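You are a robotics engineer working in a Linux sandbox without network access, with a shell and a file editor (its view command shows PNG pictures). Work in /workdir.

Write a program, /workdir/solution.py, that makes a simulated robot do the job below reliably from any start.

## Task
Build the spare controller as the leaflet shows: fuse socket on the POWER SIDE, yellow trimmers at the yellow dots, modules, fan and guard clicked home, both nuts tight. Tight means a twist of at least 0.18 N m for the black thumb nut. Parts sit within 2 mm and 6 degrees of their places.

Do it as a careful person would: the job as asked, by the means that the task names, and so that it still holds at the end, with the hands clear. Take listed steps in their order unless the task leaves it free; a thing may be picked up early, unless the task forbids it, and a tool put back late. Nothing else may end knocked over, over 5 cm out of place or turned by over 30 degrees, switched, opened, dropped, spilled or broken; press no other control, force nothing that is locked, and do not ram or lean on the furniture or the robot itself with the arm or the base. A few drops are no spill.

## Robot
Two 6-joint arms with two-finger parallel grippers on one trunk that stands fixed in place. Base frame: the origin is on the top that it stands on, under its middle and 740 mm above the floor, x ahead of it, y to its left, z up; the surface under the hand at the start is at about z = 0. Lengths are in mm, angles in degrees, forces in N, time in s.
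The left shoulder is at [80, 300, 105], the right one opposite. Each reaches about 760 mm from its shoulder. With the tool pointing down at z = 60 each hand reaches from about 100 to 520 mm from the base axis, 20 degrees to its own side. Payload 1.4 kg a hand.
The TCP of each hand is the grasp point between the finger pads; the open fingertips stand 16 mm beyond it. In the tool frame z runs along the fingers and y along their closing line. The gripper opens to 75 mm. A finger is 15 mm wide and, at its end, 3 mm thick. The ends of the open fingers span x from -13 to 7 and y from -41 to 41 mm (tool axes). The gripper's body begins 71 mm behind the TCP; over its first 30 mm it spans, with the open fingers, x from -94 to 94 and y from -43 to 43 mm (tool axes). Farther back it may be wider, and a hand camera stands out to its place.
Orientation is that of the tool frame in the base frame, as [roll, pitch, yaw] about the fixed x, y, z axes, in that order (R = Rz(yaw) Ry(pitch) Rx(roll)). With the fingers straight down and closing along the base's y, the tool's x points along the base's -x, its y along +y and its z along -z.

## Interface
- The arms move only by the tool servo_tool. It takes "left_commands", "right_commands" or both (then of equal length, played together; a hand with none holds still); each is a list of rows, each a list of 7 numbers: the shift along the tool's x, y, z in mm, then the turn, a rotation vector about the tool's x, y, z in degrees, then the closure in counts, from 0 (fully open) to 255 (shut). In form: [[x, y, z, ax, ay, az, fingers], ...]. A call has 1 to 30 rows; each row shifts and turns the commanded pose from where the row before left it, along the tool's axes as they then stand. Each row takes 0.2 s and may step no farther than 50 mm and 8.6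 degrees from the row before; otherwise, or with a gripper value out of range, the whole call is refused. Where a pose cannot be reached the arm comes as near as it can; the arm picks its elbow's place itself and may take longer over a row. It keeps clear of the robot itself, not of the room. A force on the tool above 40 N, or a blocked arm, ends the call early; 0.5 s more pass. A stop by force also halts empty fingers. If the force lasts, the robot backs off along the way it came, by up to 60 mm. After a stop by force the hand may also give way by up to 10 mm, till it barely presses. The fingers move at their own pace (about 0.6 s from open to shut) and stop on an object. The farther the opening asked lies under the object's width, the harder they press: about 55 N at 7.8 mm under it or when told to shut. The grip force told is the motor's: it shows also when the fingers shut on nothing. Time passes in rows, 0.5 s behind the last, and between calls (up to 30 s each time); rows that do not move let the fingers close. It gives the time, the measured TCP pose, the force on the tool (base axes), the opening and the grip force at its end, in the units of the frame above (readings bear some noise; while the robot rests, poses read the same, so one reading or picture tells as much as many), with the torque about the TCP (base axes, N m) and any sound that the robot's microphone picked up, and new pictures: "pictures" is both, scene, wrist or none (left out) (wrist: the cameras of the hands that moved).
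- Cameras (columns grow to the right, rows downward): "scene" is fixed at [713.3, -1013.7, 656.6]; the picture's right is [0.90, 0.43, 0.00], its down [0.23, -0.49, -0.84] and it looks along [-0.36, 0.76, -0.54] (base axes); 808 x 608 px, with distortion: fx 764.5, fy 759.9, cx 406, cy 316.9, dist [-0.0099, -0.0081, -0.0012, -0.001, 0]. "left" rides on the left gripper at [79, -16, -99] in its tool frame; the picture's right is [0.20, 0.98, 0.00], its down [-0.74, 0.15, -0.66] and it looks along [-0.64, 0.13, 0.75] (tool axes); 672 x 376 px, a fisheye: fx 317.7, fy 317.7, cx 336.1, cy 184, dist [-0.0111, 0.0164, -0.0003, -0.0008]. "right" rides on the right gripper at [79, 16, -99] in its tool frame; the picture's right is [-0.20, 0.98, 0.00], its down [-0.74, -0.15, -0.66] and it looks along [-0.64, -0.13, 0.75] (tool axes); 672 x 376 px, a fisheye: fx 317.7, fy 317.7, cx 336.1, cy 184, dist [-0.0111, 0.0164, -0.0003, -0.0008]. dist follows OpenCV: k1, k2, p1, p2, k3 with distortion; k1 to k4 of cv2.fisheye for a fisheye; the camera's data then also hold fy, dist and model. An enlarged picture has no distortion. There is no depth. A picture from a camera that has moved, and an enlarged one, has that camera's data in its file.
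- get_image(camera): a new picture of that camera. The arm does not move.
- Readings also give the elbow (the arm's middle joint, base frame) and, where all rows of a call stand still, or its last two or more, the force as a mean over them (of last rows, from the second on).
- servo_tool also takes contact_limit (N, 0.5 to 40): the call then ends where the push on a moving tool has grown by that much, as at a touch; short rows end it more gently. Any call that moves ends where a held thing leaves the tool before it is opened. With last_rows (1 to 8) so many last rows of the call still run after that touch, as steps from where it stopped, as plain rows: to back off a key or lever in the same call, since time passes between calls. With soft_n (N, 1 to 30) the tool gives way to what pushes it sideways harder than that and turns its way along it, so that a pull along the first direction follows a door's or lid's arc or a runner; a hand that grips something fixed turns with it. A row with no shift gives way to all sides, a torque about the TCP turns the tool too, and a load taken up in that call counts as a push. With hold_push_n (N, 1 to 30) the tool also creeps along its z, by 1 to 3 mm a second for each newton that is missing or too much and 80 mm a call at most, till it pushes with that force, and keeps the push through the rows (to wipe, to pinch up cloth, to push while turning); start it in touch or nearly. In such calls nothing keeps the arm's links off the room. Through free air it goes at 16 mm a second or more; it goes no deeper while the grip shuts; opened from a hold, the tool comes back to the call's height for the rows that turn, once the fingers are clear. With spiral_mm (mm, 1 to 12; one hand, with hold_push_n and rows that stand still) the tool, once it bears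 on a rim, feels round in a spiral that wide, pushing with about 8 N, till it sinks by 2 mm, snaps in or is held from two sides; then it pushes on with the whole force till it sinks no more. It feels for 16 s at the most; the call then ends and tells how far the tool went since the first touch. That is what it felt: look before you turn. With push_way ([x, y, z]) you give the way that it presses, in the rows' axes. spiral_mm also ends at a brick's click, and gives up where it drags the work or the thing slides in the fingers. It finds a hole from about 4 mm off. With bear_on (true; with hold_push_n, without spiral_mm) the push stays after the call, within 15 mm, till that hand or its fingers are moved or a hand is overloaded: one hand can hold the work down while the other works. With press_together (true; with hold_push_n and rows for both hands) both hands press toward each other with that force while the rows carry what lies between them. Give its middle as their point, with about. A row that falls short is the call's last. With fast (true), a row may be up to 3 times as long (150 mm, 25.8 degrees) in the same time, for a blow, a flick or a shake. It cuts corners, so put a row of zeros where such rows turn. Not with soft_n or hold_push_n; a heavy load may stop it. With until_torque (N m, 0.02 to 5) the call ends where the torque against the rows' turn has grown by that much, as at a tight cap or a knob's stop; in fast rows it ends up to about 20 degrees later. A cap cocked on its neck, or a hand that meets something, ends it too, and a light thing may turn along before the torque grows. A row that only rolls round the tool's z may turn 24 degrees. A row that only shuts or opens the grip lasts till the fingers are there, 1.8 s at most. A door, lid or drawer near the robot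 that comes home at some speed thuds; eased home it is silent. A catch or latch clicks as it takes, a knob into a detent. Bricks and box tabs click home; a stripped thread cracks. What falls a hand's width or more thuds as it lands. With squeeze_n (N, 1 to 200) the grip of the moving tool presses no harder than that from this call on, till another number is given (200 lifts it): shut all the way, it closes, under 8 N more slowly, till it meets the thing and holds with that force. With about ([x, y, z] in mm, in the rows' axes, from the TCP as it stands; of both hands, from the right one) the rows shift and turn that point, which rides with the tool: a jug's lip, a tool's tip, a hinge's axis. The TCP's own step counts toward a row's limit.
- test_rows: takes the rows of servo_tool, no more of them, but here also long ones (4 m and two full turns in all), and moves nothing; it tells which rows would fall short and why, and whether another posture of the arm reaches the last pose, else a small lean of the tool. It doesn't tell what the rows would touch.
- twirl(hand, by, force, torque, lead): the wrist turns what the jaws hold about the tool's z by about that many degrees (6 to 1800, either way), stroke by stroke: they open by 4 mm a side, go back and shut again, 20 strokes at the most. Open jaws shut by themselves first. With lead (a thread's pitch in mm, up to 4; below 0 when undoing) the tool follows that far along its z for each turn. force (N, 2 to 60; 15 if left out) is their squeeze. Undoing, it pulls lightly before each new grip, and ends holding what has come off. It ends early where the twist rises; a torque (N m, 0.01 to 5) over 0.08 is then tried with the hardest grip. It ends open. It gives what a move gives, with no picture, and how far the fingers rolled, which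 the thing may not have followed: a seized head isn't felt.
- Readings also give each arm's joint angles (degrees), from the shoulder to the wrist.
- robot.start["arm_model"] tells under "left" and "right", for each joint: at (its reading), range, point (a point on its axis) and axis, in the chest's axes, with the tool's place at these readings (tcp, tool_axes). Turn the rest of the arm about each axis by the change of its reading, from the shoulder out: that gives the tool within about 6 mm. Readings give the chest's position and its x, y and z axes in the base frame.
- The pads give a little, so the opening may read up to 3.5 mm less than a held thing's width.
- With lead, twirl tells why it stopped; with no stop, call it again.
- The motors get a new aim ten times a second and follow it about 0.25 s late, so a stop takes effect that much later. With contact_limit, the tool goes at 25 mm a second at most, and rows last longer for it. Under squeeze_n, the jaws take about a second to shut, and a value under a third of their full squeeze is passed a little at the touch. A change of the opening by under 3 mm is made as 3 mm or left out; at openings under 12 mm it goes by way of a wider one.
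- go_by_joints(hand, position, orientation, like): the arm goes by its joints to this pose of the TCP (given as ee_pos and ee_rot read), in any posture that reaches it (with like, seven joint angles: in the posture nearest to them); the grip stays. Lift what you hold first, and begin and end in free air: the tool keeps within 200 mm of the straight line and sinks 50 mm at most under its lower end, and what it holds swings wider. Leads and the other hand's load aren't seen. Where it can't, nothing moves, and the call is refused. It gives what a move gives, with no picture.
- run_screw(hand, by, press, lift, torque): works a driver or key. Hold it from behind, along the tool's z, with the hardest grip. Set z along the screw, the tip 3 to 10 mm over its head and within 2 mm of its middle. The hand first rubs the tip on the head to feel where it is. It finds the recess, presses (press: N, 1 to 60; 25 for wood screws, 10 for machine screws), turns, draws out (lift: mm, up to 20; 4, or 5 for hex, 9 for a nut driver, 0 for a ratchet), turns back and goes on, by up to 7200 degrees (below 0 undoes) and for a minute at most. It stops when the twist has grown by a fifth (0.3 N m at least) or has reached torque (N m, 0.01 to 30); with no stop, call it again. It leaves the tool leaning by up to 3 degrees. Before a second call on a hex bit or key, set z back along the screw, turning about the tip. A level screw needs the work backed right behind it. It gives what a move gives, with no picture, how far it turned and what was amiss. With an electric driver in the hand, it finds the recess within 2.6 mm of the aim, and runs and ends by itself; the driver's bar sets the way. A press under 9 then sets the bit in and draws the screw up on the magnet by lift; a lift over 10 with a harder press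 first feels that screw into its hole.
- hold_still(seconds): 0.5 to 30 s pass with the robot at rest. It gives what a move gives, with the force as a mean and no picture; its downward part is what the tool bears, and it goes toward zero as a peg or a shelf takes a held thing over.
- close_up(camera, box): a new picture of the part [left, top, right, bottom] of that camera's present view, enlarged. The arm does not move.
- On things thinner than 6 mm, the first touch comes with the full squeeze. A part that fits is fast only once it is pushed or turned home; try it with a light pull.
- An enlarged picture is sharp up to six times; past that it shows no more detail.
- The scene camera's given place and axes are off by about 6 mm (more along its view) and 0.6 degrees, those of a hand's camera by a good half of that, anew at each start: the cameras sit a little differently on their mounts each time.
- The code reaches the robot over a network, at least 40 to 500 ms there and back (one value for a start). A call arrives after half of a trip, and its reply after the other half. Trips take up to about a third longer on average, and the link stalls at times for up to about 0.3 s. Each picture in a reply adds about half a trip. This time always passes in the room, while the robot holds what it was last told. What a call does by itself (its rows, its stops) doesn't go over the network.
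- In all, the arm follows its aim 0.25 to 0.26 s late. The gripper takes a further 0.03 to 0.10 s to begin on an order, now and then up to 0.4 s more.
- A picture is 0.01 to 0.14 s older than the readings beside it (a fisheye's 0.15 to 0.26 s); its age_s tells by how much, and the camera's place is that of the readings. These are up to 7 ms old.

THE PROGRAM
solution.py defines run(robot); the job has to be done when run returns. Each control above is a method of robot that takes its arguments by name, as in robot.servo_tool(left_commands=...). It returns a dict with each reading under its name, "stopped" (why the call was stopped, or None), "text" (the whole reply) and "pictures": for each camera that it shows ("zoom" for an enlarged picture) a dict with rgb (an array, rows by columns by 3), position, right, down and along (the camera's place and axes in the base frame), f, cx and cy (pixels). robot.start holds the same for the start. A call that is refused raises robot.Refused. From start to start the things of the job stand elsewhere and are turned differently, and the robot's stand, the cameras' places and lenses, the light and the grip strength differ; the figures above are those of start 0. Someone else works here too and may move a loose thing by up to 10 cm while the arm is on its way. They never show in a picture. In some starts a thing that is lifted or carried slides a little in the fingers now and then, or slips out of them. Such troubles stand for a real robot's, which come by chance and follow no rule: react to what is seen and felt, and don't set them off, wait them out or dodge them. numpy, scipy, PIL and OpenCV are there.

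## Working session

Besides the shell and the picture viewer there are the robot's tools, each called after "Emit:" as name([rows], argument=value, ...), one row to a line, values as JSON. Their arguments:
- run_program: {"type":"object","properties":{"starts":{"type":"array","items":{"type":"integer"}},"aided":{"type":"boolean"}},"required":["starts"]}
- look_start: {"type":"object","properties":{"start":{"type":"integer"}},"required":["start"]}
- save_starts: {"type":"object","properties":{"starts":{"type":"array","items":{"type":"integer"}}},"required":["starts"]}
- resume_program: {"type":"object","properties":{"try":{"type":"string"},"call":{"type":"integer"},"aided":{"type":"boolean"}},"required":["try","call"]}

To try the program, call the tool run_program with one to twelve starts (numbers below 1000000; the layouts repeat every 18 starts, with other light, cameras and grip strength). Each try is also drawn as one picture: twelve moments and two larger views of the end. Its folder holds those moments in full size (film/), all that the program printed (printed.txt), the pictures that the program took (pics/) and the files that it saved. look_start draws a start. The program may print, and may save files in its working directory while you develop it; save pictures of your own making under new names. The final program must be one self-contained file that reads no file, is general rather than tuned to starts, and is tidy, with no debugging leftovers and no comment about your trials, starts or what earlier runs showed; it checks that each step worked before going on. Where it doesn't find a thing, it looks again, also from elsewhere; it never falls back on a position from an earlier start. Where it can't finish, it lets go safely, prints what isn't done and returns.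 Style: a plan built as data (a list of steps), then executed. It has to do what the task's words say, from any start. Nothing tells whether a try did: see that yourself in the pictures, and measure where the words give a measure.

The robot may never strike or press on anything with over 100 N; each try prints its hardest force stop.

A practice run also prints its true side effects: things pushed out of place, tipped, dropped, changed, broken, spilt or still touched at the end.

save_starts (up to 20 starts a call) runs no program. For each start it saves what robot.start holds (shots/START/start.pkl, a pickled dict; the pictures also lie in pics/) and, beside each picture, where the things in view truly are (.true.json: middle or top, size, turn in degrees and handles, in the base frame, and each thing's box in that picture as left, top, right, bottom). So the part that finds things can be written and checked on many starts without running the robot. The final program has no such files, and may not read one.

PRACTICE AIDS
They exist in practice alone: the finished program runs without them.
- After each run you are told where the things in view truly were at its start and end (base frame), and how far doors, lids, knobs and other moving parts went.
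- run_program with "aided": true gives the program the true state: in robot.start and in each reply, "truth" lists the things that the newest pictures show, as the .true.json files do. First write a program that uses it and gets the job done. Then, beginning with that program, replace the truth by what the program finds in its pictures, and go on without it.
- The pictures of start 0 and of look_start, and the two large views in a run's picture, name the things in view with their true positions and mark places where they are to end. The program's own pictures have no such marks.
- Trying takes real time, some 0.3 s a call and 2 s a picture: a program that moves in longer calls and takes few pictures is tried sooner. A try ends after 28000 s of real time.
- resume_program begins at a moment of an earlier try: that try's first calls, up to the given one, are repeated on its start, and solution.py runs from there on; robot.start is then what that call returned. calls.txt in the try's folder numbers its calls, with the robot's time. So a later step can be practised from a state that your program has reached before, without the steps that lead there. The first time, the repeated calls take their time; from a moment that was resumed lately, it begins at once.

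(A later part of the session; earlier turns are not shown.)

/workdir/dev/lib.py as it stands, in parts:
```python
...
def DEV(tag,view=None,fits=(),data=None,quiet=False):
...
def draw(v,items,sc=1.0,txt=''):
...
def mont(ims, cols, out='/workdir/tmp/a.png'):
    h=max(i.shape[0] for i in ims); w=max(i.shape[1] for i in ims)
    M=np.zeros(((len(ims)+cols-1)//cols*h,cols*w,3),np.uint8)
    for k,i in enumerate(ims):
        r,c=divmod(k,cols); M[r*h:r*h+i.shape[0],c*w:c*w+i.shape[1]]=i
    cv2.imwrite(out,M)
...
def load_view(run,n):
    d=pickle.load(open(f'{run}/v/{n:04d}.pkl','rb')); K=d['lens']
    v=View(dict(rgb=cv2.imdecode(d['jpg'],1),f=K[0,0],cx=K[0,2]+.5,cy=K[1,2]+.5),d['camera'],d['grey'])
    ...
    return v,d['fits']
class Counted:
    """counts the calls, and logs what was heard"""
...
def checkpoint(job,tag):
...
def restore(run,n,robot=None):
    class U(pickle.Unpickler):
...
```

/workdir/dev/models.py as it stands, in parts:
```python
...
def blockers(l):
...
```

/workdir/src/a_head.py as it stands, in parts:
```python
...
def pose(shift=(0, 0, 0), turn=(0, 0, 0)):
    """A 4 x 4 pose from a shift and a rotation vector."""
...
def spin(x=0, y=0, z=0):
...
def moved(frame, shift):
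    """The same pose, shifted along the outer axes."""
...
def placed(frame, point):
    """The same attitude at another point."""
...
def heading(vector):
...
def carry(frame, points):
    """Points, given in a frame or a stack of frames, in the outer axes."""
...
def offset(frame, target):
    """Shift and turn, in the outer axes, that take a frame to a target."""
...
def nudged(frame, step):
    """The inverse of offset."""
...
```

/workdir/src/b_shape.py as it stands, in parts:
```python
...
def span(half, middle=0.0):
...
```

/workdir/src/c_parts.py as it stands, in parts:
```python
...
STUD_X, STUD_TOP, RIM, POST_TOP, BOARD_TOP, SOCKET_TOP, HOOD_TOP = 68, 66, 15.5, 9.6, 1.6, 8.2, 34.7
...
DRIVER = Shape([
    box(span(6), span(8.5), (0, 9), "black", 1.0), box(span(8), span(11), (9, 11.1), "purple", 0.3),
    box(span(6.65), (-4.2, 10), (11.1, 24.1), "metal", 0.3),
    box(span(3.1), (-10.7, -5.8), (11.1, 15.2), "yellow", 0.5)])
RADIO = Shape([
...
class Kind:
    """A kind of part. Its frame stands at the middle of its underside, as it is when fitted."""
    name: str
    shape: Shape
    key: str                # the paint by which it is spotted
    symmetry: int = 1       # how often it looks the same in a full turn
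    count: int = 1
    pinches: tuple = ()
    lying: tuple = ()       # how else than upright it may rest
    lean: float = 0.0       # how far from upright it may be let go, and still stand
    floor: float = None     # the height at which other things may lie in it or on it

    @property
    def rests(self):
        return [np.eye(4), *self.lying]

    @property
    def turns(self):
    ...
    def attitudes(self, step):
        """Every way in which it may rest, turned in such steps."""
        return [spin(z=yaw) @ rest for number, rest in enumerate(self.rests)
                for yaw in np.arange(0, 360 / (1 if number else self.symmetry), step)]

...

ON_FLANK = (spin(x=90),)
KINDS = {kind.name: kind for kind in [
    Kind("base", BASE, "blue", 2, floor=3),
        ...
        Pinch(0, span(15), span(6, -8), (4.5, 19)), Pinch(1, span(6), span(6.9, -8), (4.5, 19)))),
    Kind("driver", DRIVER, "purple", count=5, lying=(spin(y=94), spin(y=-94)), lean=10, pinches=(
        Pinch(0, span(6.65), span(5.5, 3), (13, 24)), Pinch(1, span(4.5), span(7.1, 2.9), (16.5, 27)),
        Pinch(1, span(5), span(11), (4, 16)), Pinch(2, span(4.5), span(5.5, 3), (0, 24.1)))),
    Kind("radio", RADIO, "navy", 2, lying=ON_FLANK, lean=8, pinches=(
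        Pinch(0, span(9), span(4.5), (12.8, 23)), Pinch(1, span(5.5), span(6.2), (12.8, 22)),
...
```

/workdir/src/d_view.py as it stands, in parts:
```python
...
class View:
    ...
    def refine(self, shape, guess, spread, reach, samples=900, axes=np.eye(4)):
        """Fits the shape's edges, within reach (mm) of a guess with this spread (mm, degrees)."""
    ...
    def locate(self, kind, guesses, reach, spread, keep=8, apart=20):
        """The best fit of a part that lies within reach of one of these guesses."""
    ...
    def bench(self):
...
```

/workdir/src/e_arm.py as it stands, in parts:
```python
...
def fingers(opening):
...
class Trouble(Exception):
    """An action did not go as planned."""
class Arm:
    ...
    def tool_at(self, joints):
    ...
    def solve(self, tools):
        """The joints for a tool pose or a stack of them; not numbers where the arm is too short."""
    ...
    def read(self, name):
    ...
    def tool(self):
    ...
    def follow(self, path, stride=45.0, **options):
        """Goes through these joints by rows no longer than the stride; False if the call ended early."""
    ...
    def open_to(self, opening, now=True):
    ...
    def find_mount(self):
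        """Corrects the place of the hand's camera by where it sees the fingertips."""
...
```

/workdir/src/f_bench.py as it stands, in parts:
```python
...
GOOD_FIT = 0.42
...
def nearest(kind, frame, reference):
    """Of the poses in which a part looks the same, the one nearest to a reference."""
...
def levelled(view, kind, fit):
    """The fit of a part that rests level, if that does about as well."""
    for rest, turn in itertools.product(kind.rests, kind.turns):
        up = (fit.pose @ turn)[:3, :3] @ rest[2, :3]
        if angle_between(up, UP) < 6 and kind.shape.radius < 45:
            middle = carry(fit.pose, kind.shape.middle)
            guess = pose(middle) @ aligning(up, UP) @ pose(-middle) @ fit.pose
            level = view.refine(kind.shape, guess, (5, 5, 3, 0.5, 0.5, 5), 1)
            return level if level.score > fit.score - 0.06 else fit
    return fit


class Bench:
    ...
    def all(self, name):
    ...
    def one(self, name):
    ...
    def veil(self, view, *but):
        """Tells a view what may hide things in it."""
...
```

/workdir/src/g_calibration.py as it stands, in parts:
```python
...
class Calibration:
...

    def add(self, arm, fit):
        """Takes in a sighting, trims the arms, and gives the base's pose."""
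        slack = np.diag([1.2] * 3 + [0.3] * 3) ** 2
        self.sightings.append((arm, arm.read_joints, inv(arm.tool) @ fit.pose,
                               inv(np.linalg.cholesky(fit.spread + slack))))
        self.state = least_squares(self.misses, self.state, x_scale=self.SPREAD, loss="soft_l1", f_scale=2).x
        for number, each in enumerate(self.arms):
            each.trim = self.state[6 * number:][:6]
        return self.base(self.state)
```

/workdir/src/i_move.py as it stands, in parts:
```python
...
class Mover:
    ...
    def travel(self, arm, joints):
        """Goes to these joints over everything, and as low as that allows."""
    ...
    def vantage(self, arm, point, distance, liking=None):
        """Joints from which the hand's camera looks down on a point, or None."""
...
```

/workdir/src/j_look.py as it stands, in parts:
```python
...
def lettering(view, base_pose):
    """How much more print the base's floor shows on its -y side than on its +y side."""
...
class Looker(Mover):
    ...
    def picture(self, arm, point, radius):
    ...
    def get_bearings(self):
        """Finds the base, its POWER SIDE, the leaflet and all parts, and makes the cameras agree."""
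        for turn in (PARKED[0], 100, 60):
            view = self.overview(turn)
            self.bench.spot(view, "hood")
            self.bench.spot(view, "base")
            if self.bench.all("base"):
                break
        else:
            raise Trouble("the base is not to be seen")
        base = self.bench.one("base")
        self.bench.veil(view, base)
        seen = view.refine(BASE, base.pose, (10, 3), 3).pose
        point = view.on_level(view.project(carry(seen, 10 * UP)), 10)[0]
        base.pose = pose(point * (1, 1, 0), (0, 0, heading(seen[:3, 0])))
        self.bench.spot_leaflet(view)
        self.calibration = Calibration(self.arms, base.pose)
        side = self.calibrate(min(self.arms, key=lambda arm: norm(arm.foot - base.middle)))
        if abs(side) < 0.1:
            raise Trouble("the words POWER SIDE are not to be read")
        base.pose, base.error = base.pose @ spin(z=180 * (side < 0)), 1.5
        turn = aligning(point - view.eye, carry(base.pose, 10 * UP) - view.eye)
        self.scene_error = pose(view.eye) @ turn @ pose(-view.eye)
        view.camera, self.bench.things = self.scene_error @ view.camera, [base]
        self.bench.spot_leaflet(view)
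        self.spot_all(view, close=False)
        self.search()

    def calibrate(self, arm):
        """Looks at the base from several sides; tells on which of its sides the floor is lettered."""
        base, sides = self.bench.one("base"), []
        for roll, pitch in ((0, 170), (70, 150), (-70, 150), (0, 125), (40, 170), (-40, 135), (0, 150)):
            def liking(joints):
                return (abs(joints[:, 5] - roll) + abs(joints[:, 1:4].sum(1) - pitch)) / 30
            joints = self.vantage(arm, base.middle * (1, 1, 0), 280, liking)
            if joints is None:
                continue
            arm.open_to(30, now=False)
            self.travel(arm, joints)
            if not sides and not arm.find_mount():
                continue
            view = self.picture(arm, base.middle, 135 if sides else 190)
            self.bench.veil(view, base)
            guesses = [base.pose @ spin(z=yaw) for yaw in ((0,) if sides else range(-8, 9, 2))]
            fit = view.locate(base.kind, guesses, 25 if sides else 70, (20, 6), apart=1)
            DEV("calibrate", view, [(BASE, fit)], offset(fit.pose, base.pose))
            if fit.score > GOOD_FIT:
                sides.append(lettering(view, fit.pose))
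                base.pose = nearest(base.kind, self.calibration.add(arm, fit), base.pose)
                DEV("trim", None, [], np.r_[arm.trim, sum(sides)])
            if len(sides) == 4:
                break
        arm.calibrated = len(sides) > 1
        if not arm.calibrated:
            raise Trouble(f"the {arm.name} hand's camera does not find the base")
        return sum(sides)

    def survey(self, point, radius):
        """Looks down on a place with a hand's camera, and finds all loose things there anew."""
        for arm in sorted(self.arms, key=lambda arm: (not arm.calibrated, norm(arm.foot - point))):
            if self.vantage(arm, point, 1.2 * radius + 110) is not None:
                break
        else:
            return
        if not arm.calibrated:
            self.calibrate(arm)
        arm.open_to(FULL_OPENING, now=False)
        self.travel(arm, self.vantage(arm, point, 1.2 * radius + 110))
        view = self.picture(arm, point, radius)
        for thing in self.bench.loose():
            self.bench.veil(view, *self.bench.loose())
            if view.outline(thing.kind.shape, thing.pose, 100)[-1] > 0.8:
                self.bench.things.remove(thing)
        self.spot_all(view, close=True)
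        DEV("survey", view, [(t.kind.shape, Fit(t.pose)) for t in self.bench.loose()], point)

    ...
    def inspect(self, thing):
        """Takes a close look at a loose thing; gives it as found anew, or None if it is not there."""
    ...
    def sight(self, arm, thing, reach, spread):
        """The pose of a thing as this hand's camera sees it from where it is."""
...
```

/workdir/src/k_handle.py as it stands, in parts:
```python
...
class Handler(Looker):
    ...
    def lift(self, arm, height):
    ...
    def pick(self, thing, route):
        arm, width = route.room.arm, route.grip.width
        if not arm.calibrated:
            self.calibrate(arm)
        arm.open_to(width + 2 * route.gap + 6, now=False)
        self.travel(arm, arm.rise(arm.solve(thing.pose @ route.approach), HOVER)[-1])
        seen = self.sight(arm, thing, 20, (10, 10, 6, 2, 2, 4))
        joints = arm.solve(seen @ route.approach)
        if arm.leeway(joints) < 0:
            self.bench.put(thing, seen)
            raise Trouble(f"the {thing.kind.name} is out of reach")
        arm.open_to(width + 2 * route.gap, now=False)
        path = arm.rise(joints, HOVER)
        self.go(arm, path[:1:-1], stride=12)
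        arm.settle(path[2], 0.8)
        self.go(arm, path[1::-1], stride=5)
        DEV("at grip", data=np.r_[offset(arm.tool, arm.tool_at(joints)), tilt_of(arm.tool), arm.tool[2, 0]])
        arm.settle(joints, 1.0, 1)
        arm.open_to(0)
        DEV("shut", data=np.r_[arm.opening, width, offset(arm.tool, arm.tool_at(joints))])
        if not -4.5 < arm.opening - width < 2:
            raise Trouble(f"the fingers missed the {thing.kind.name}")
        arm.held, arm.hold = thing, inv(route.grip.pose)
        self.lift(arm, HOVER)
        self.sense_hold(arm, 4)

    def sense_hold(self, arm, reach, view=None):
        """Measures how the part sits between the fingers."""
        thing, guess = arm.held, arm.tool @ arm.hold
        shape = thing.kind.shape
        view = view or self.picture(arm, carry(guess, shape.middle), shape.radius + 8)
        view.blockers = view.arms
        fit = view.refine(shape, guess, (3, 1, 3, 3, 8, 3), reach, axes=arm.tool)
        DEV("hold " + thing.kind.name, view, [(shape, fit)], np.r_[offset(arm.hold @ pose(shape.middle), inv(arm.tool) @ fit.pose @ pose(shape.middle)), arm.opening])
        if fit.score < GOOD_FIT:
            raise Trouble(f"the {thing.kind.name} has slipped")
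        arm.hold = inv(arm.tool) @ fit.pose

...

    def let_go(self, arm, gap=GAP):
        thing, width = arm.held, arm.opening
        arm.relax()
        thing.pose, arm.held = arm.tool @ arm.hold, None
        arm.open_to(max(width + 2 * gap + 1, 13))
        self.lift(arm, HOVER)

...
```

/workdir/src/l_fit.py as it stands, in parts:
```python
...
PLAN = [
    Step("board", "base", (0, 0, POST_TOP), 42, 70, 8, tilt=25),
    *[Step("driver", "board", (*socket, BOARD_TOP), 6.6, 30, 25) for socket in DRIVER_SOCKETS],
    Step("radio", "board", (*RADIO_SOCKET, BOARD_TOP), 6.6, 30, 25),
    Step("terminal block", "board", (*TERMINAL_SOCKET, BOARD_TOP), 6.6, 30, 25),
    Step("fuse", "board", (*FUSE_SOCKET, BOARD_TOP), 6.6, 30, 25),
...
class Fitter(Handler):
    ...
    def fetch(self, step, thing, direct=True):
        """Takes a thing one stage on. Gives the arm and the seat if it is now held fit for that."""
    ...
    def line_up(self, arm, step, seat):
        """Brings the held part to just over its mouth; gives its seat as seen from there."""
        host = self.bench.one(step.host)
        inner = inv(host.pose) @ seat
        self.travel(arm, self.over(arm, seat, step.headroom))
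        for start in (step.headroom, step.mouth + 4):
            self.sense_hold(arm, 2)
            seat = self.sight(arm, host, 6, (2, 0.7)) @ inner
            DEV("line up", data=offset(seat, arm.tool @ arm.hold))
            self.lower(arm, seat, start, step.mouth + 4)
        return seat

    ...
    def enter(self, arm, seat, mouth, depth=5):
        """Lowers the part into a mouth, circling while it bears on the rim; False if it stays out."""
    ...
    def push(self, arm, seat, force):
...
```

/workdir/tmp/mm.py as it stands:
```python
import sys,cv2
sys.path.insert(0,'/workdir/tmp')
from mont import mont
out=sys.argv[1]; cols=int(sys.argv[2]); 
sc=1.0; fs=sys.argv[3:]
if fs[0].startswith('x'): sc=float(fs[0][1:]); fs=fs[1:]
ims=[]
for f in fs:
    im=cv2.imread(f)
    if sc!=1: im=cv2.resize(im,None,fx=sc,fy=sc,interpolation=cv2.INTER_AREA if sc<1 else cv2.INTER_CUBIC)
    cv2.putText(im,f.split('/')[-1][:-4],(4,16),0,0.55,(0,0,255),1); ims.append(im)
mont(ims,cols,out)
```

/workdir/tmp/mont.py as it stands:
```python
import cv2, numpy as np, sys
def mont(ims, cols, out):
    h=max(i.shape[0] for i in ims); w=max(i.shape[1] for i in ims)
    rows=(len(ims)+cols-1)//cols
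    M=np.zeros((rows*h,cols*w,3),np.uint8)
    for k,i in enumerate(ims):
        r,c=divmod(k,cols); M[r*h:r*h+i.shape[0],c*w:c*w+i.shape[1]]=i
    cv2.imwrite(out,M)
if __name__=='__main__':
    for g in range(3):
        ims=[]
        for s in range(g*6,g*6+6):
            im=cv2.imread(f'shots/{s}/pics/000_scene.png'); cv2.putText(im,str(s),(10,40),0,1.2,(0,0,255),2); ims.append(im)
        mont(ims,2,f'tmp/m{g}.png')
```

```bash
cd /workdir; python3 - <<'E'
import re
p='src/j_look.py'; s=open(p).read()
old=s[s.index('    def calibrate(self, arm):'):s.index('    def survey(self, point, radius):')]
new='''    def calibrate(self, arm):
        """Looks at the work from several sides; tells on which side the base's floor is lettered."""
        base, sides = self.bench.one("base"), []
        work = max((thing for thing in self.bench.things if thing.seated and thing.kind.floor),
                   key=lambda thing: thing.pose[2, 3])
        for roll, pitch in ((0, 170), (70, 150), (-70, 150), (0, 125), (40, 170), (-40, 135), (0, 150)):
            def liking(joints):
                return (abs(joints[:, 5] - roll) + abs(joints[:, 1:4].sum(1) - pitch)) / 30
            joints = self.vantage(arm, work.pose[:3, 3], 280, liking)
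            if joints is None:
                continue
            arm.open_to(30, now=False)
            self.travel(arm, joints)
            if not sides and not arm.find_mount():
                continue
            view = self.picture(arm, work.middle, 135 if sides else 190)
            self.bench.veil(view, work, base)
            guesses = [work.pose @ spin(z=yaw) for yaw in ((0,) if sides else range(-8, 9, 2))]
            fit = view.locate(work.kind, guesses, 25 if sides else 70, (20, 6), apart=1)
            DEV("calibrate", view, [(work.kind.shape, fit)], offset(fit.pose, work.pose))
            if fit.score > GOOD_FIT:
                sides.append(lettering(view, fit.pose))
                found = self.calibration.add(arm, fit.pose @ inv(work.pose) @ base.pose, fit.spread)
                change = nearest(base.kind, found, base.pose) @ inv(base.pose)
                self.scene_error = change @ self.scene_error
                for thing in self.bench.things:
                    thing.pose = change @ thing.pose
                DEV("trim", None, [], np.r_[arm.trim, sum(sides)])
            if len(sides) == 4:
                break
        arm.calibrated = len(sides) > 1
        if not arm.calibrated:
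            raise Trouble(f"the {arm.name} hand's camera does not find the {work.kind.name}")
        return sum(sides)

'''
s=s.replace(old,new)
s=s.replace('''        base.pose = pose(point * (1, 1, 0), (0, 0, heading(seen[:3, 0])))
''','''        base.pose, base.seated = pose(point * (1, 1, 0), (0, 0, heading(seen[:3, 0]))), True
''')
open(p,'w').write(s)
p='src/g_calibration.py'; s=open(p).read()
s=s.replace('def add(self, arm, fit):','def add(self, arm, seen, spread):').replace('''inv(arm.tool) @ fit.pose,
                               inv(np.linalg.cholesky(fit.spread + slack))))''','''inv(arm.tool) @ seen, inv(np.linalg.cholesky(spread + slack))))''')
open(p,'w').write(s)
E
cat > solution.py <<'E'
import sys; sys.path.insert(0,'/workdir/dev')
from lib import *
def run(robot):
    job=restore('018_start11',89,Counted(robot)); job.bench.one('base').seated=True
    b=job.bench.one('board'); b.pose=job.bench.one('base').pose@pose((0,0,POST_TOP))
    step=PLAN[1]; t=min(job.bench.all('driver'),key=lambda t:norm(t.middle-(460,-220,0)))
    for k in range(4):
        t=job.inspect(t); arm,seat=job.fetch(step,t)
        if arm: break
    checkpoint(job,'driver held')
    seat=job.line_up(arm,step,seat); job.enter(arm,seat,step.mouth)
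    for f in (5,10,15,20,25,30): job.push(arm,seat,f)
    job.sense_hold(arm,2); job.let_go(arm); t.pose=job.sight(arm,t,4,(2,1)); DEV('driver',data=offset(np.eye(4),inv(job.sight(arm,job.bench.one('board'),4,(2,1)))@t.pose))
E
```

```text
(no output)
```

Emit:
resume_program(try="018_start11", call=89)

```text
start 11: the program crashed; ended at 245 s after 35 calls; force stops 0; side effects: none; picture: runs/019_start11/film.png
truly, at the start (base frame, mm): circuit board middle [138.0, 111.0, 10.0], turned 88.0 degrees; blue hood middle [385.0, 349.0, 23.0], turned -83.0 degrees; motor driver middle [463.0, -218.0, 8.0], turned -82.0 degrees; motor driver middle [234.0, -72.0, 8.0], turned 163.0 degrees; motor driver middle [149.0, -6.0, 8.0], turned -174.0 degrees; motor driver middle [460.0, -285.0, 8.0], turned 175.0 degrees; motor driver middle [103.0, -56.0, 8.0], turned -154.0 degrees; red fuse middle [361.0, -64.0, 4.0], turned 137.0 degrees; terminal block middle [475.0, -39.0, 7.0], turned -132.0 degrees; radio module middle [155.0, -110.0, 8.0], turned 161.0 degrees; black fan middle [436.0, -109.0, 10.0], turned 170.0 degrees; white fan guard middle [382.0, -337.0, 5.0], turned 111.0 degrees; black thumb nut middle [418.0, 102.0, 8.0], turned -90.0 degrees; black thumb nut middle [451.0, 23.0, 8.0], turned 155.0 degrees; t-shaped letter middle [345.0, -455.0, 9.0], turned 175.0 degrees; l-shaped letter middle [260.0, -455.0, 9.0], turned 80.0 degrees
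truly, at the end (base frame, mm): circuit board middle [296.0, 49.0, 20.0], turned -90.0 degrees; blue hood middle [385.0, 349.0, 23.0], turned -83.0 degrees; motor driver middle [427.0, 52.0, 11.0], turned -69.0 degrees; motor driver middle [234.0, -72.0, 8.0], turned 163.0 degrees; motor driver middle [149.0, -6.0, 8.0], turned -174.0 degrees; motor driver middle [460.0, -285.0, 8.0], turned 175.0 degrees; motor driver middle [103.0, -56.0, 8.0], turned -154.0 degrees; red fuse middle [361.0, -64.0, 4.0], turned 137.0 degrees; terminal block middle [475.0, -39.0, 7.0], turned -132.0 degrees; radio module middle [155.0, -110.0, 8.0], turned 161.0 degrees; black fan middle [436.0, -109.0, 10.0], turned 170.0 degrees; white fan guard middle [382.0, -337.0, 5.0], turned 111.0 degrees; black thumb nut middle [418.0, 102.0, 8.0], turned -90.0 degrees; black thumb nut middle [451.0, 23.0, 8.0], turned 155.0 degrees; leaflet middle [614.0, 50.0, 133.0], turned -90.0 degrees
Traceback (most recent call last):
  File "solution.py", line 8, in run
    t=job.inspect(t); arm,seat=job.fetch(step,t)
                               ~~~~~~~~~^^^^^^^^
  File "solution_src", line 1670, in fetch
  File "solution_src", line 1259, in __init__
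AttributeError: 'NoneType' object has no attribute 'kind'
```

```bash
cd /workdir; cat runs/019_start11/log.txt; python3 tmp/mm.py tmp/a.png 3 x0.6 $(ls runs/019_start11/v/*.jpg | tail -6)
```

```text
91 spot driver 0.92x0.89/1.00 [ 457.9 -222.2    7.9    2.7]
91 spot driver 0.92x0.87/1.00 [ 454.9 -289.3    7.9    3.8]
91 survey  [ 458.6 -222.2    8. ]
91 route driver right  [   3.6    4.    14.2   48.7  457.9 -222.2    7.9]
96 mount 0.84x1.00/0.15 [-1.73 -1.87  2.47 -0.11 -0.09  0.08]
97 calibrate 0.87x0.68/0.97 [  0.27 -15.47  -6.22  -3.89  -1.02   2.52]
97 trim  [ 0.51  0.58  0.87  1.36  2.   -2.14 -0.16]
99 calibrate 0.90x0.78/0.96 [-0.4  -0.97  1.12 -0.5  -0.18  0.53]
99 trim  [ 0.55  0.68  0.64  1.54  2.05 -2.45 -0.25]
101 calibrate 0.87x0.70/0.97 [ 0.5  -1.47 -1.44  0.24  0.41 -0.46]
101 trim  [ 0.42  0.39  1.07  1.34  1.93 -2.29 -0.6 ]
103 calibrate 0.86x0.74/0.98 [ 0.47  1.76 -0.14 -0.09 -0.7   0.58]
103 trim  [ 0.6   0.38  1.18  1.18  2.14 -2.27 -0.8 ]
105 sight driver 0.83x0.67/0.90 [-5.55 -0.75 -8.89  0.61  0.26 -0.06]
110 at grip  [ 1.6  0.1  0.1 -0.2  0.1 -0.3 49.6 -0.8]
112 shut  [13.   14.2   0.36 -1.23 -0.37 -0.15 -0.15  0.38]
114 hold driver 0.80x0.62/0.31 [-1.95  0.23 -0.76 -0.12  8.46 -0.24 13.  ]
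114 set down  [397.7  43.9   0.2  -2.   34.5   1.3   1. ]
116 touch  [ 1.   -0.6   0.24  1.67  0.02 -0.13 -0.09  0.6  -0.7   0.3 ]
124 spot nut 0.77x0.89/1.00 [409.6  98.6   7.4   1.7]
124 survey  [397.3  44.5  12.3]
```

View /workdir/tmp/a.png

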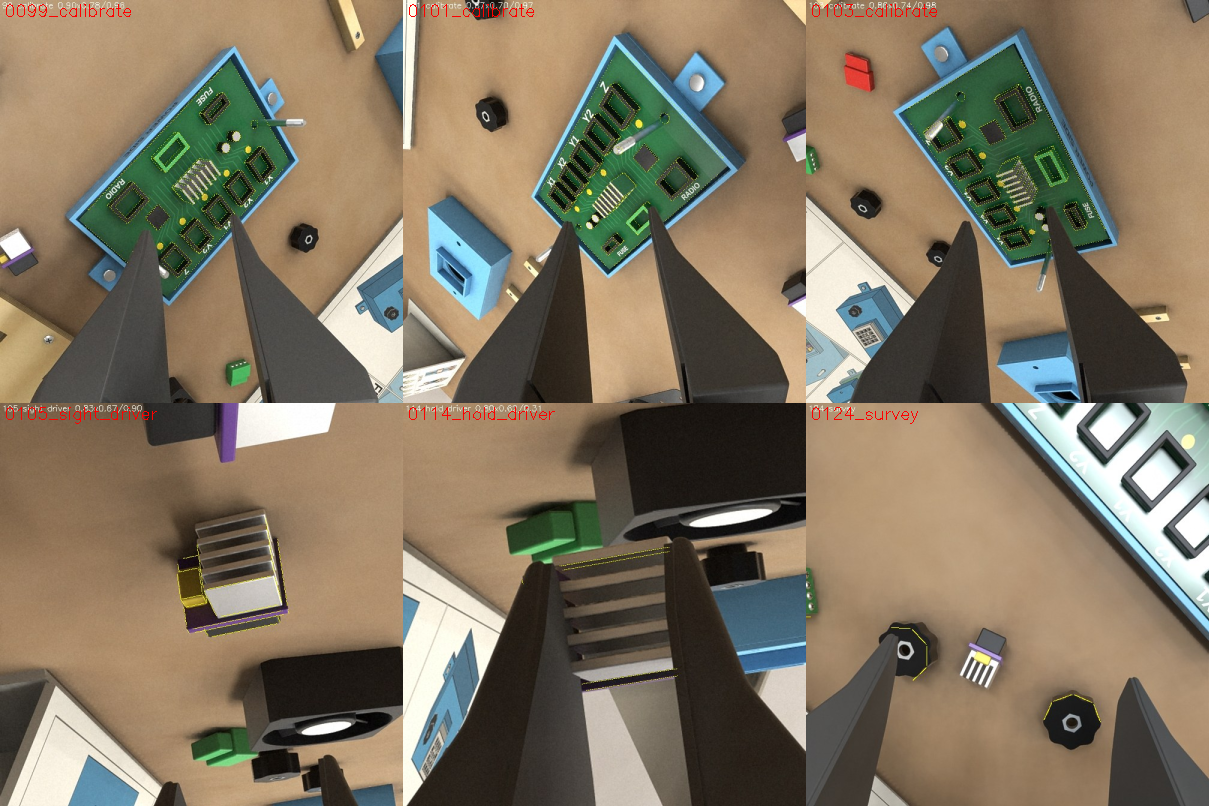

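```bash
cd /workdir; ls runs/019_start11/film; sed -n '/^--- 11[0-9] /,/^--- 123/p' runs/019_start11/replies.txt | grep -E '^---|right_ee_pos|right_ee_rot|right_ft|right_gripper|right_finger|time_s' | paste - - - - - - - | cut -c1-260; python3 tmp/mm.py tmp/a.png 2 x0.9 $(ls runs/019_start11/film/* | tail -6 | head -4)
```

```text
00_83s.png
01_93s.png
02_100s.png
03_112s.png
04_127s.png
05_134s.png
06_150s.png
07_160s.png
08_186s.png
09_209s.png
10_221s.png
11_245s.png
--- 110 servo_tool {'right_commands': 6}	time_s: 211.9	right_ee_pos: [461.8, -243.3, 17.4]	right_ee_rot: [-177.9, 51.0, -82.5]	right_ft_force: [-1.5, 0.6, 1.7]	right_gripper_width: 22.3	right_finger_force: 0.0
--- 111 servo_tool {'right_commands': 1}	time_s: 212.9	right_ee_pos: [462.1, -242.0, 17.9]	right_ee_rot: [-178.6, 51.0, -83.7]	right_ft_force: [-1.2, -0.5, 1.0]	right_gripper_width: 22.3	right_finger_force: 0.2
--- 112 servo_tool {'right_commands': 1}	time_s: 213.8	right_ee_pos: [463.0, -241.9, 18.0]	right_ee_rot: [-178.3, 51.0, -83.5]	right_ft_force: [-0.5, -0.2, 0.6]	right_gripper_width: 13.0	right_finger_force: 57.2
--- 113 servo_tool {'right_commands': 6}	time_s: 215.6	right_ee_pos: [462.1, -243.1, 57.1]	right_ee_rot: [-177.9, 51.0, -83.0]	right_ft_force: [-1.3, 1.1, -0.5]	right_gripper_width: 13.0	right_finger_force: 56.8
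--- 114 close_up {'camera': 'right', 'box': [278, 105, 380, 207]}	--- 115 servo_tool {'right_commands': 24}	time_s: 221.4	right_ee_pos: [413.8, 45.1, 64.0]	right_ee_rot: [178.7, -36.9, 108.6]	right_ft_force: [-1.4, -0.9, 0.4]	right_gripper_width: 13.0
right_finger_force: 56.9	--- 116 servo_tool {'right_commands': 5}	time_s: 223.0	right_ee_pos: [412.3, 45.5, 49.3]	right_ee_rot: [178.9, -37.1, 108.5]	right_ft_force: [0.6, -0.7, 0.3]	right_gripper_width: 13.0
right_finger_force: 57.1	--- 117 go_by_joints {'hand': 'right', 'position': [412.3, 45.5, 49.3], 'orientation': [178.9, -37.1, 108.5], 'like': [28.9, 41.6, 0.0, 79.3, 50.1, 53.9, 103.7]}	time_s: 223.8	right_ee_pos: [412.5, 45.4, 49.8]	right_ee_rot: [178.8, -37
right_finger_force: 57.3	--- 118 servo_tool {'right_commands': 1}	time_s: 224.8	right_ee_pos: [412.7, 45.2, 49.8]	right_ee_rot: [178.8, -37.1, 108.5]	right_ft_force: [-0.8, 0.3, 0.3]	right_gripper_width: 22.1
right_finger_force: 0.0	--- 119 servo_tool {'right_commands': 6}	time_s: 226.5	right_ee_pos: [411.3, 43.8, 88.0]	right_ee_rot: [179.0, -37.0, 108.4]	right_ft_force: [0.7, -1.1, -0.9]	right_gripper_width: 22.1
right_finger_force: 0.0	--- 120 servo_tool {'right_commands': 30}	time_s: 233.3	right_ee_pos: [191.2, -463.7, 422.7]	right_ee_rot: [174.7, 58.5, 122.9]	right_ft_force: [0.5, 0.6, -0.3]	right_gripper_width: 22.1
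right_finger_force: 0.1	--- 121 servo_tool {'right_commands': 13}	time_s: 236.4	right_ee_pos: [-153.9, -524.6, 356.3]	right_ee_rot: [175.6, 42.2, 41.3]	right_ft_force: [1.1, -0.2, -2.9]	right_gripper_width: 22.1
right_finger_force: 0.1	--- 122 servo_tool {'left_commands': 24}	time_s: 241.9	right_ee_pos: [-154.5, -525.0, 357.1]	right_ee_rot: [175.6, 42.3, 41.3]	right_ft_force: [0.3, 0.4, -1.7]	right_gripper_width: 22.1
right_finger_force: 0.1	--- 123 servo_tool {'left_commands': 12}					
```

View /workdir/runs/019_start11/film.png

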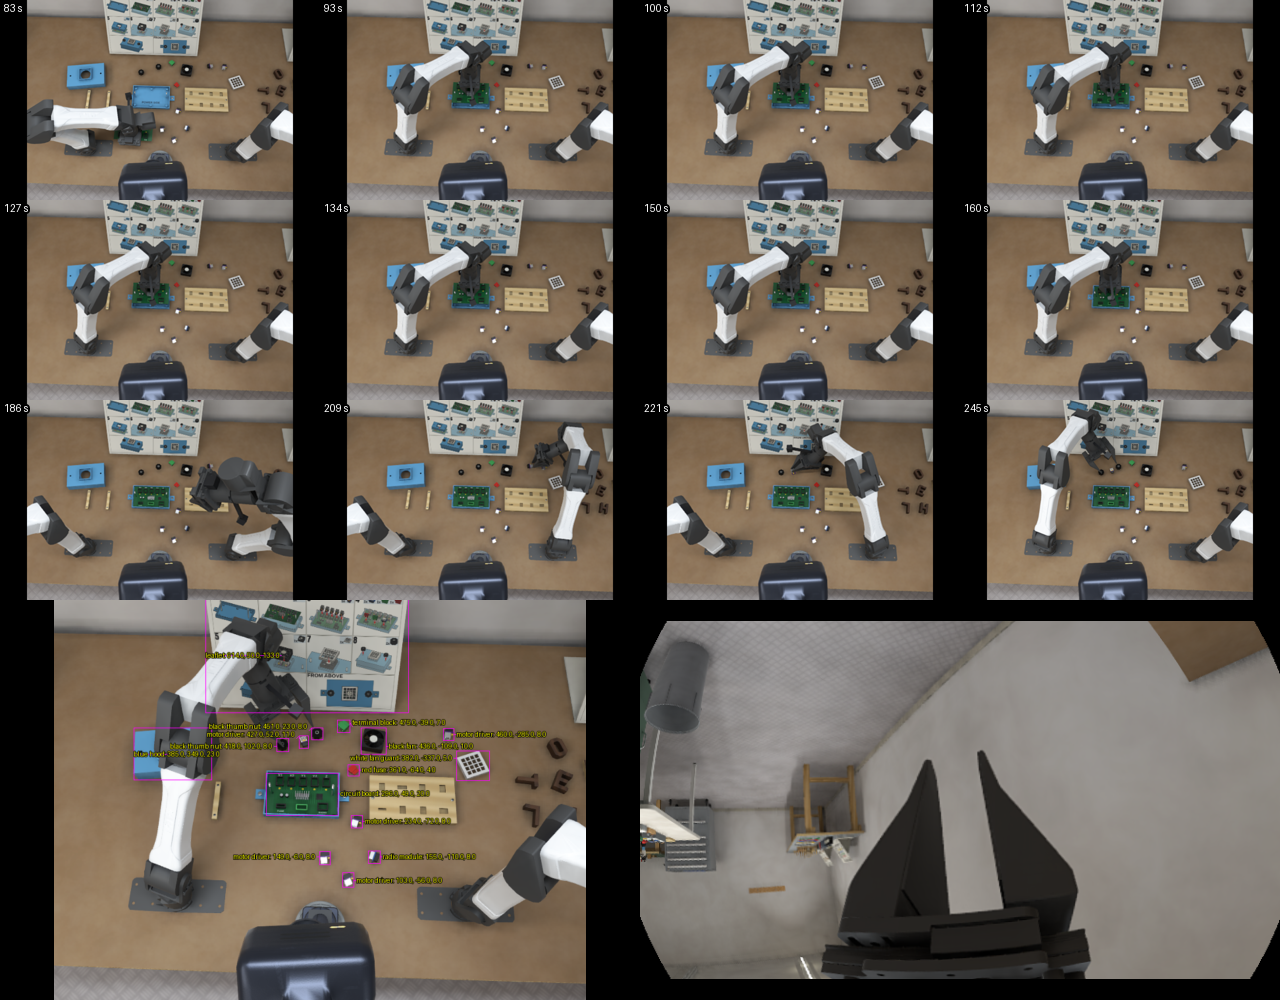

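```bash
cd /workdir; cat > tmp/z1.py <<'E'
import sys; sys.path.insert(0,'/workdir/dev')
from lib import *
ims=[]
v,f=load_view('runs/019_start11',124); ims.append(cv2.resize(np.uint8(v.rgb[365:485,235:355,::-1]),None,fx=5,fy=5,interpolation=cv2.INTER_CUBIC))
v,f=load_view('runs/019_start11',105); ims.append(cv2.resize(np.uint8(v.rgb[160:400,260:500,::-1]),None,fx=2.5,fy=2.5,interpolation=cv2.INTER_CUBIC))
mont(ims,2); print(v.rgb.shape)
E
python3 tmp/z1.py
```

```text
(672, 672, 3)
```

View /workdir/tmp/a.png

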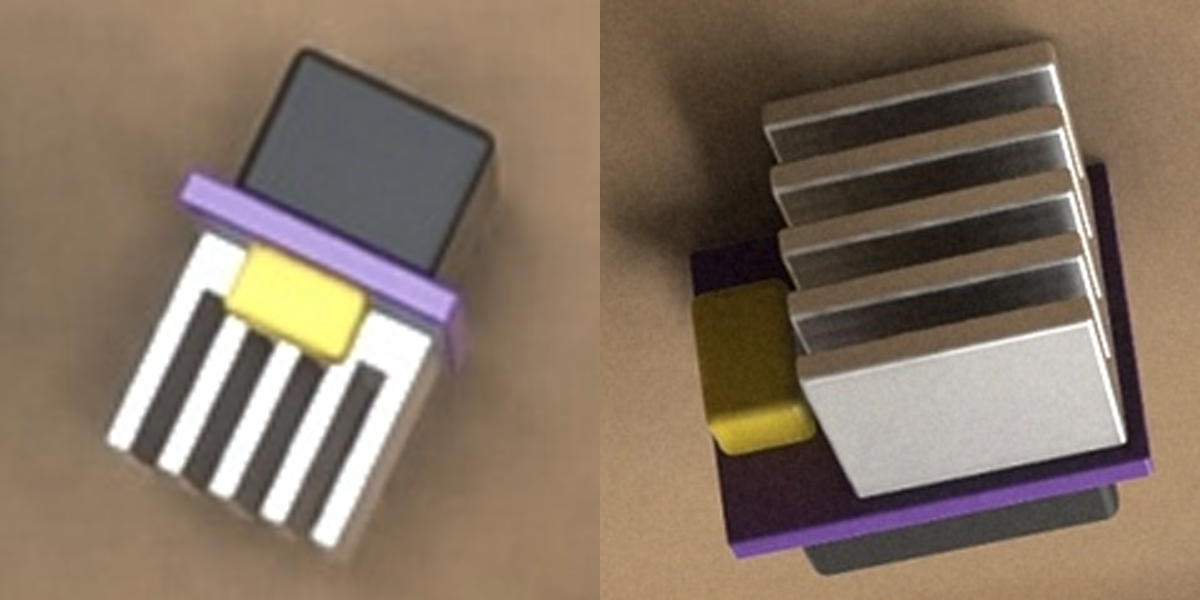

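```bash
cd /workdir; python3 - <<'E'
p='src/c_parts.py'; s=open(p).read()
s=s.replace('''    box(span(6.65), (-4.2, 10), (11.1, 24.1), "metal", 0.3),
''','''    box(span(6.65), (-4.2, 10), (11.1, 14.1), "metal"),
    *[box(span(0.7, x), (-4.2, 10), (11.1, 24.1), "metal") for x in np.linspace(-5.95, 5.95, 5)],
''')
open(p,'w').write(s)
E
cat > tmp/z2.py <<'E'
import sys; sys.path.insert(0,'/workdir/dev')
from lib import *
ims=[]
v,f=load_view('runs/019_start11',105); T=f[0][1]
g=v.refine(DRIVER,T,(10,10,6,2,2,4),2.5); print(g.edges,g.paints,offset(T,g.pose),np.sqrt(np.diag(g.spread))); ims.append(draw(v,[(DRIVER,g.pose,(0,255,255))],1))
v,f=load_view('runs/019_start11',114); T=f[0][1]; tool=[p for s,p in v.blockers][[i for i,(s,p) in enumerate(v.blockers)][-1]]
print(tool)
for a in (0,-4,-8.5,-12):
    m=pose(carry(T,DRIVER.middle)); T0=m@placed(tool,(0,0,0))@spin(y=a)@inv(placed(tool,(0,0,0)))@inv(m)@T
    g=v.refine(DRIVER,T0,(3,1,3,3,8,3),4,axes=tool); print(a,g.edges,g.paints,g.shown,offset(inv(tool)@T@pose(DRIVER.middle),inv(tool)@g.pose@pose(DRIVER.middle)),np.sqrt(np.diag(g.spread)))
ims.append(draw(v,[(DRIVER,g.pose,(0,255,255))],1)); mont(ims,2)
E
python3 tmp/z2.py
```

```text
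0.8799853001328095 0.6575731991976723 [ 0.03 -0.08  0.04  0.07 -0.03 -0.23] [0.05 0.52 0.2  0.26 0.31 0.35]
[[   0.09   -0.99   -0.11  451.75]
 [  -0.64   -0.14    0.75 -242.87]
 [  -0.76    0.     -0.65   47.65]
 [   0.      0.      0.      1.  ]]
0 0.814253741072171 0.6018424568625302 0.5367647058823529 [ 0.   -0.03 -0.    0.15 -0.05  0.09] [0.08 0.35 0.03 0.13 0.25 1.47]
-4 0.7969326095595121 0.6072919941598206 0.5377532228360957 [ 0.01 -0.2  -0.01 -0.08 -0.06 -0.07] [0.24 0.36 0.03 0.13 0.31 2.63]
-8.5 0.8026187901085582 0.6015254810629337 0.5360443622920518 [ 0.01 -0.02 -0.01 -0.19 -0.06 -0.14] [0.1  0.35 0.03 0.13 0.27 1.66]
-12 0.8077057336166407 0.6316544228343572 0.5508317929759704 [ 1.5  -0.22 -2.25 -0.43 -1.24 -0.08] [0.1  0.4  0.05 0.16 0.27 0.81]
```

View /workdir/tmp/a.png

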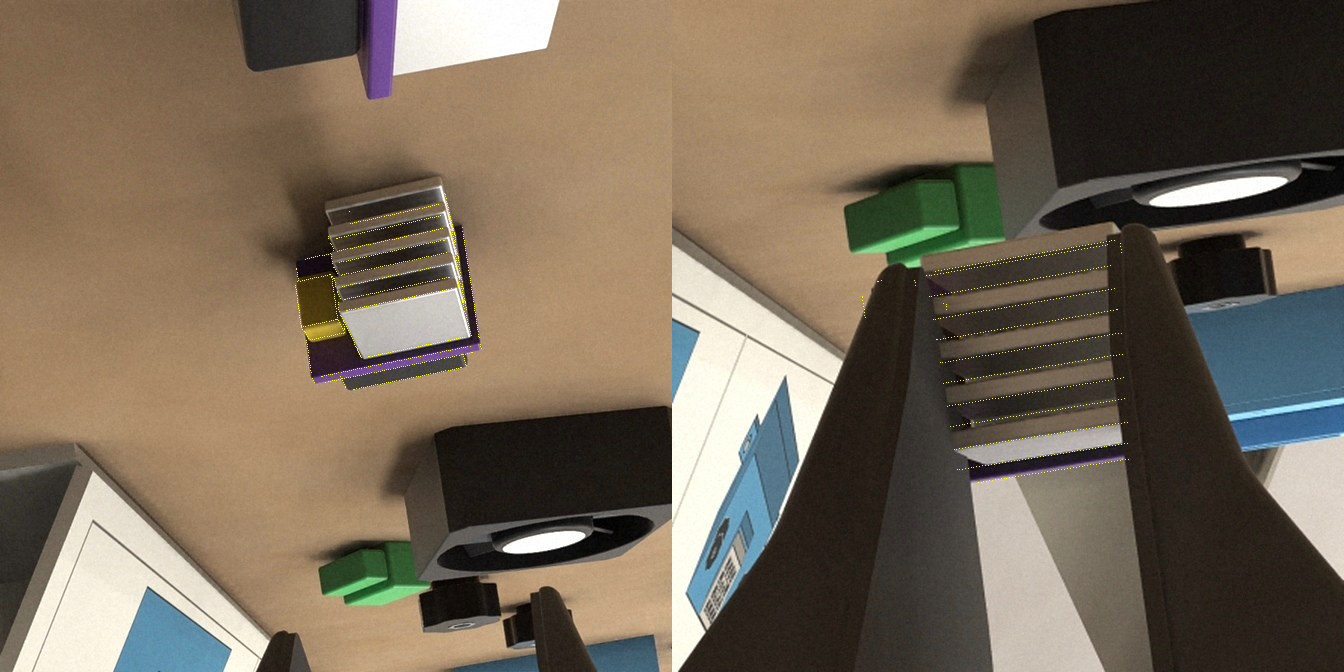

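```bash
cd /workdir; cat > tmp/z2.py <<'E'
import sys; sys.path.insert(0,'/workdir/dev')
from lib import *
ims=[]
v,f=load_view('runs/019_start11',114); T=f[0][1]; tool=v.blockers[-1][1]
H=inv(tool)@T@pose(DRIVER.middle)
H0=nudged(H,-np.array([-1.95,.23,-.76,-.12,8.46,-.24])); T0=tool@H0@pose(-DRIVER.middle)
ims.append(draw(v,[(DRIVER,T0,(0,255,255))],1,'planned')[150:550,130:530])
for sp,r in (((3,1,3,3,8,3),4),((1.5,.5,1.5,1,1.5,1),2),((1.5,.5,1.5,1,3,1),2),((1.5,.5,1.5,1,1.5,1),1),((1.5,.5,1.5,1,3,1),4)):
    g=v.refine(DRIVER,T0,sp,r,axes=tool); print(sp,r,g.edges,g.paints,g.shown,offset(H0,inv(tool)@g.pose@pose(DRIVER.middle)),np.sqrt(np.diag(g.spread)))
    ims.append(draw(v,[(DRIVER,g.pose,(0,255,255))],1)[150:550,130:530])
mont(ims,3)
E
python3 tmp/z2.py
```

```text
(3, 1, 3, 3, 8, 3) 4 0.7591803539617717 0.6006694253252869 0.5580110497237569 [ 1.05  0.41 -4.49  0.23  8.48  0.14] [0.11 0.38 0.03 0.17 0.27 0.7 ]
(1.5, 0.5, 1.5, 1, 1.5, 1) 2 0.7691141873095811 0.40616019013624005 0.5813953488372093 [ 0.67  0.13  0.39 -0.19  0.01  0.1 ] [0.1  0.65 0.05 0.24 0.34 0.66]
(1.5, 0.5, 1.5, 1, 3, 1) 2 0.7185534778040843 0.39257701931308414 0.589605734767025 [ 0.84 -0.16  0.17 -0.23  0.08  0.1 ] [0.09 0.62 0.04 0.23 0.32 0.75]
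(1.5, 0.5, 1.5, 1, 1.5, 1) 1 0.8336340021390928 0.45283449409780563 0.5243243243243243 [-1.18  0.02  0.23  0.01 -0.68  0.25] [0.11 0.52 0.03 0.19 0.25 0.69]
(1.5, 0.5, 1.5, 1, 3, 1) 4 0.7649051378918824 0.6418666139130379 0.5008880994671403 [-1.94  0.13 -1.31 -0.   -1.25  0.01] [0.17 0.83 0.04 0.31 0.31 0.99]
```

View /workdir/tmp/a.png

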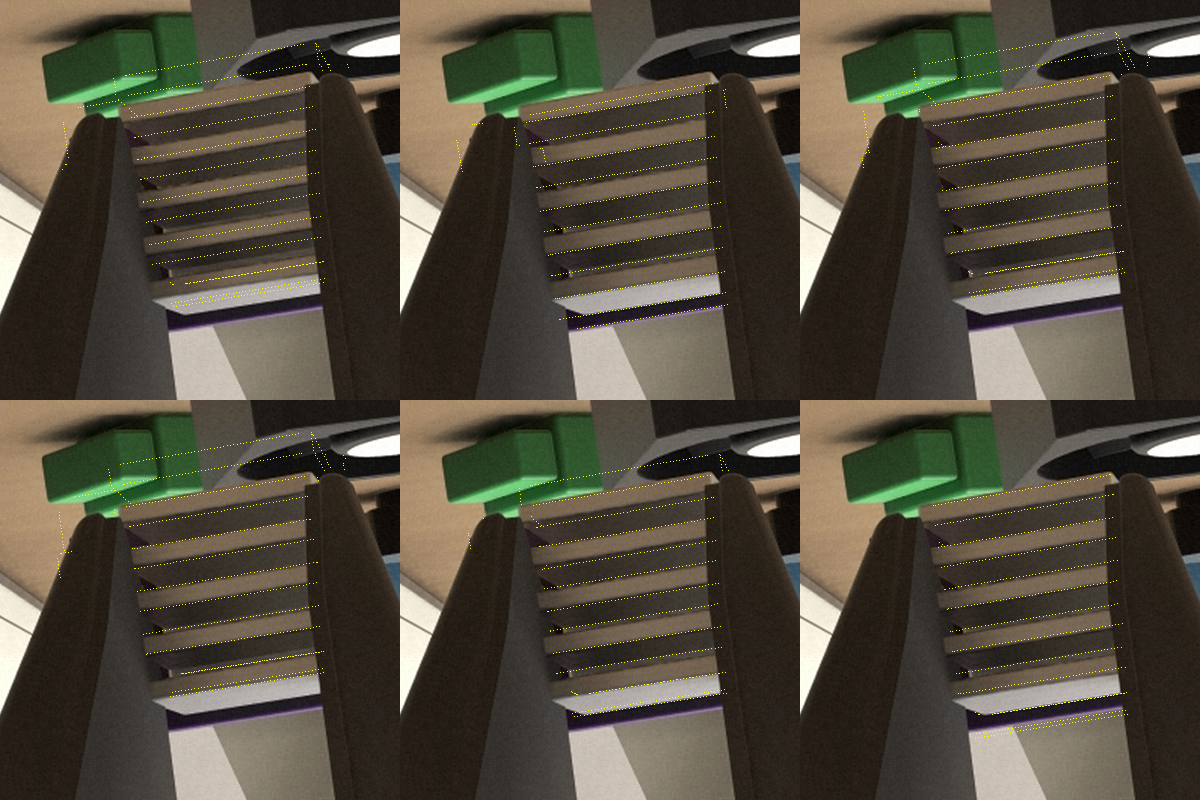

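```bash
cd /workdir; python3 - <<'E'
p='src/c_parts.py'; s=open(p).read()
s=s.replace('''    lying: tuple = ()       # how else than upright it may rest
''','''    lying: tuple = ()       # how else than upright it may be laid down
    fallen: tuple = ()      # how else it may come to rest
''')
s=s.replace('''for number, rest in enumerate(self.rests)
''','''for number, rest in enumerate([*self.rests, *self.fallen])
''')
s=s.replace('''ON_FLANK = (spin(x=90),)
''','''ON_FLANK, ON_END_OR_HEAD = (spin(x=90),), (spin(y=90), spin(x=180))
''')
s=s.replace('''count=5, lying=(spin(y=94), spin(y=-94)), lean=10, pinches=(''','''count=5, lying=(spin(y=94), spin(y=-94)),
         fallen=(spin(x=94), spin(x=-94), spin(x=180)), lean=10, pinches=(''')
s=s.replace('lying=ON_FLANK, lean','lying=ON_FLANK, fallen=ON_END_OR_HEAD, lean')
open(p,'w').write(s)
p='src/f_bench.py'; s=open(p).read()
s=s.replace('itertools.product(kind.rests, kind.turns)','itertools.product([*kind.rests, *kind.fallen], kind.turns)')
open(p,'w').write(s)
p='src/k_handle.py'; s=open(p).read()
s=s.replace('''        arm.held, arm.hold = thing, inv(route.grip.pose)
        self.lift(arm, HOVER)
        self.sense_hold(arm, 4)
''','''        miss = offset(np.eye(4), inv(arm.tool) @ arm.tool_at(joints)) * (1, 0, 1, 0, 1, 0)
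        arm.held, arm.hold = thing, pose(miss[:3], miss[3:]) @ inv(route.grip.pose)
        self.lift(arm, HOVER)
        self.sense_hold(arm)
''')
old=s[s.index('    def sense_hold('):s.index('    def let_go(')]
new='''    def sense_hold(self, arm):
        """Measures how the part sits between the fingers."""
        thing, shape, tool = arm.held, arm.held.kind.shape, arm.tool
        middle = carry(arm.hold, shape.middle)
        view = self.picture(arm, carry(tool, middle), shape.radius + 8)
        view.blockers = view.arms
        across = np.cross((0, 1, 0), middle - arm.mount[:3, 3])
        fits = []
        for slides, pivots in (((0, -1.5, 1.5, -3, 3), (0,)), (range(-8, 9, 2), (-16, -8, 0, 8, 16))):
            for slide, pivot in itertools.product(slides, pivots):
                guess = tool @ pose(middle + slide * across / norm(across), (0, pivot, 0)) @ pose(-middle) @ arm.hold
                fit = view.refine(shape, guess, (1.5, 0.7, 1.5, 1.5, 2.5, 1.5), 1.2, 400, tool)
                fits.append((fit.score - 0.006 * abs(slide) - 0.003 * abs(pivot), fit))
            fit = max(fits, key=lambda each: each[0])[1]
            if fit.score > GOOD_FIT:
                break
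        DEV("hold " + thing.kind.name, view, [(shape, fit)], np.r_[offset(arm.hold @ pose(shape.middle), inv(arm.tool) @ fit.pose @ pose(shape.middle)), arm.opening])
        if fit.score < 0.7 * GOOD_FIT:
            raise Trouble(f"the {thing.kind.name} has slipped")
        arm.hold = inv(tool) @ fit.pose

    def touch_down(self, arm, tool):
        """Lowers the hand to a pose, and on till its load rests on something."""
        for depth in (8, 16, 24):
            target = moved(tool, -depth * UP)
            free = arm.follow([arm.solve(target)], stride=3, contact_limit=6)
            DEV("touch", data=np.r_[depth, offset(tool, arm.tool), arm.read("ft_force")])
            if not free or arm.tool[2, 3] - target[2, 3] > 5:
                break

'''
s=s.replace(old,new)
open(p,'w').write(s)
p='src/l_fit.py'; s=open(p).read()
s=s.replace('self.sense_hold(arm, 2)','self.sense_hold(arm)')
open(p,'w').write(s)
E
cat > solution.py <<'E'
import sys; sys.path.insert(0,'/workdir/dev')
from lib import *
def run(robot):
    job=restore('018_start11',89,Counted(robot)); job.bench.one('base').seated=True
    b=job.bench.one('board'); b.pose=job.bench.one('base').pose@pose((0,0,POST_TOP))
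    step=PLAN[1]; t=min(job.bench.all('driver'),key=lambda t:norm(t.middle-(460,-220,0)))
    for k in range(4):
        t=job.inspect(t); arm,seat=job.fetch(step,t)
        if arm: break
    checkpoint(job,'driver held')
    seat=job.line_up(arm,step,seat); job.enter(arm,seat,step.mouth)
    for f in (5,10,15,20,25,30): job.push(arm,seat,f)
    job.sense_hold(arm); job.let_go(arm); t.pose=job.sight(arm,t,4,(2,1)); DEV('driver',data=offset(np.eye(4),inv(job.sight(arm,job.bench.one('board'),4,(2,1)))@t.pose))
E
```

```text
(no output)
```

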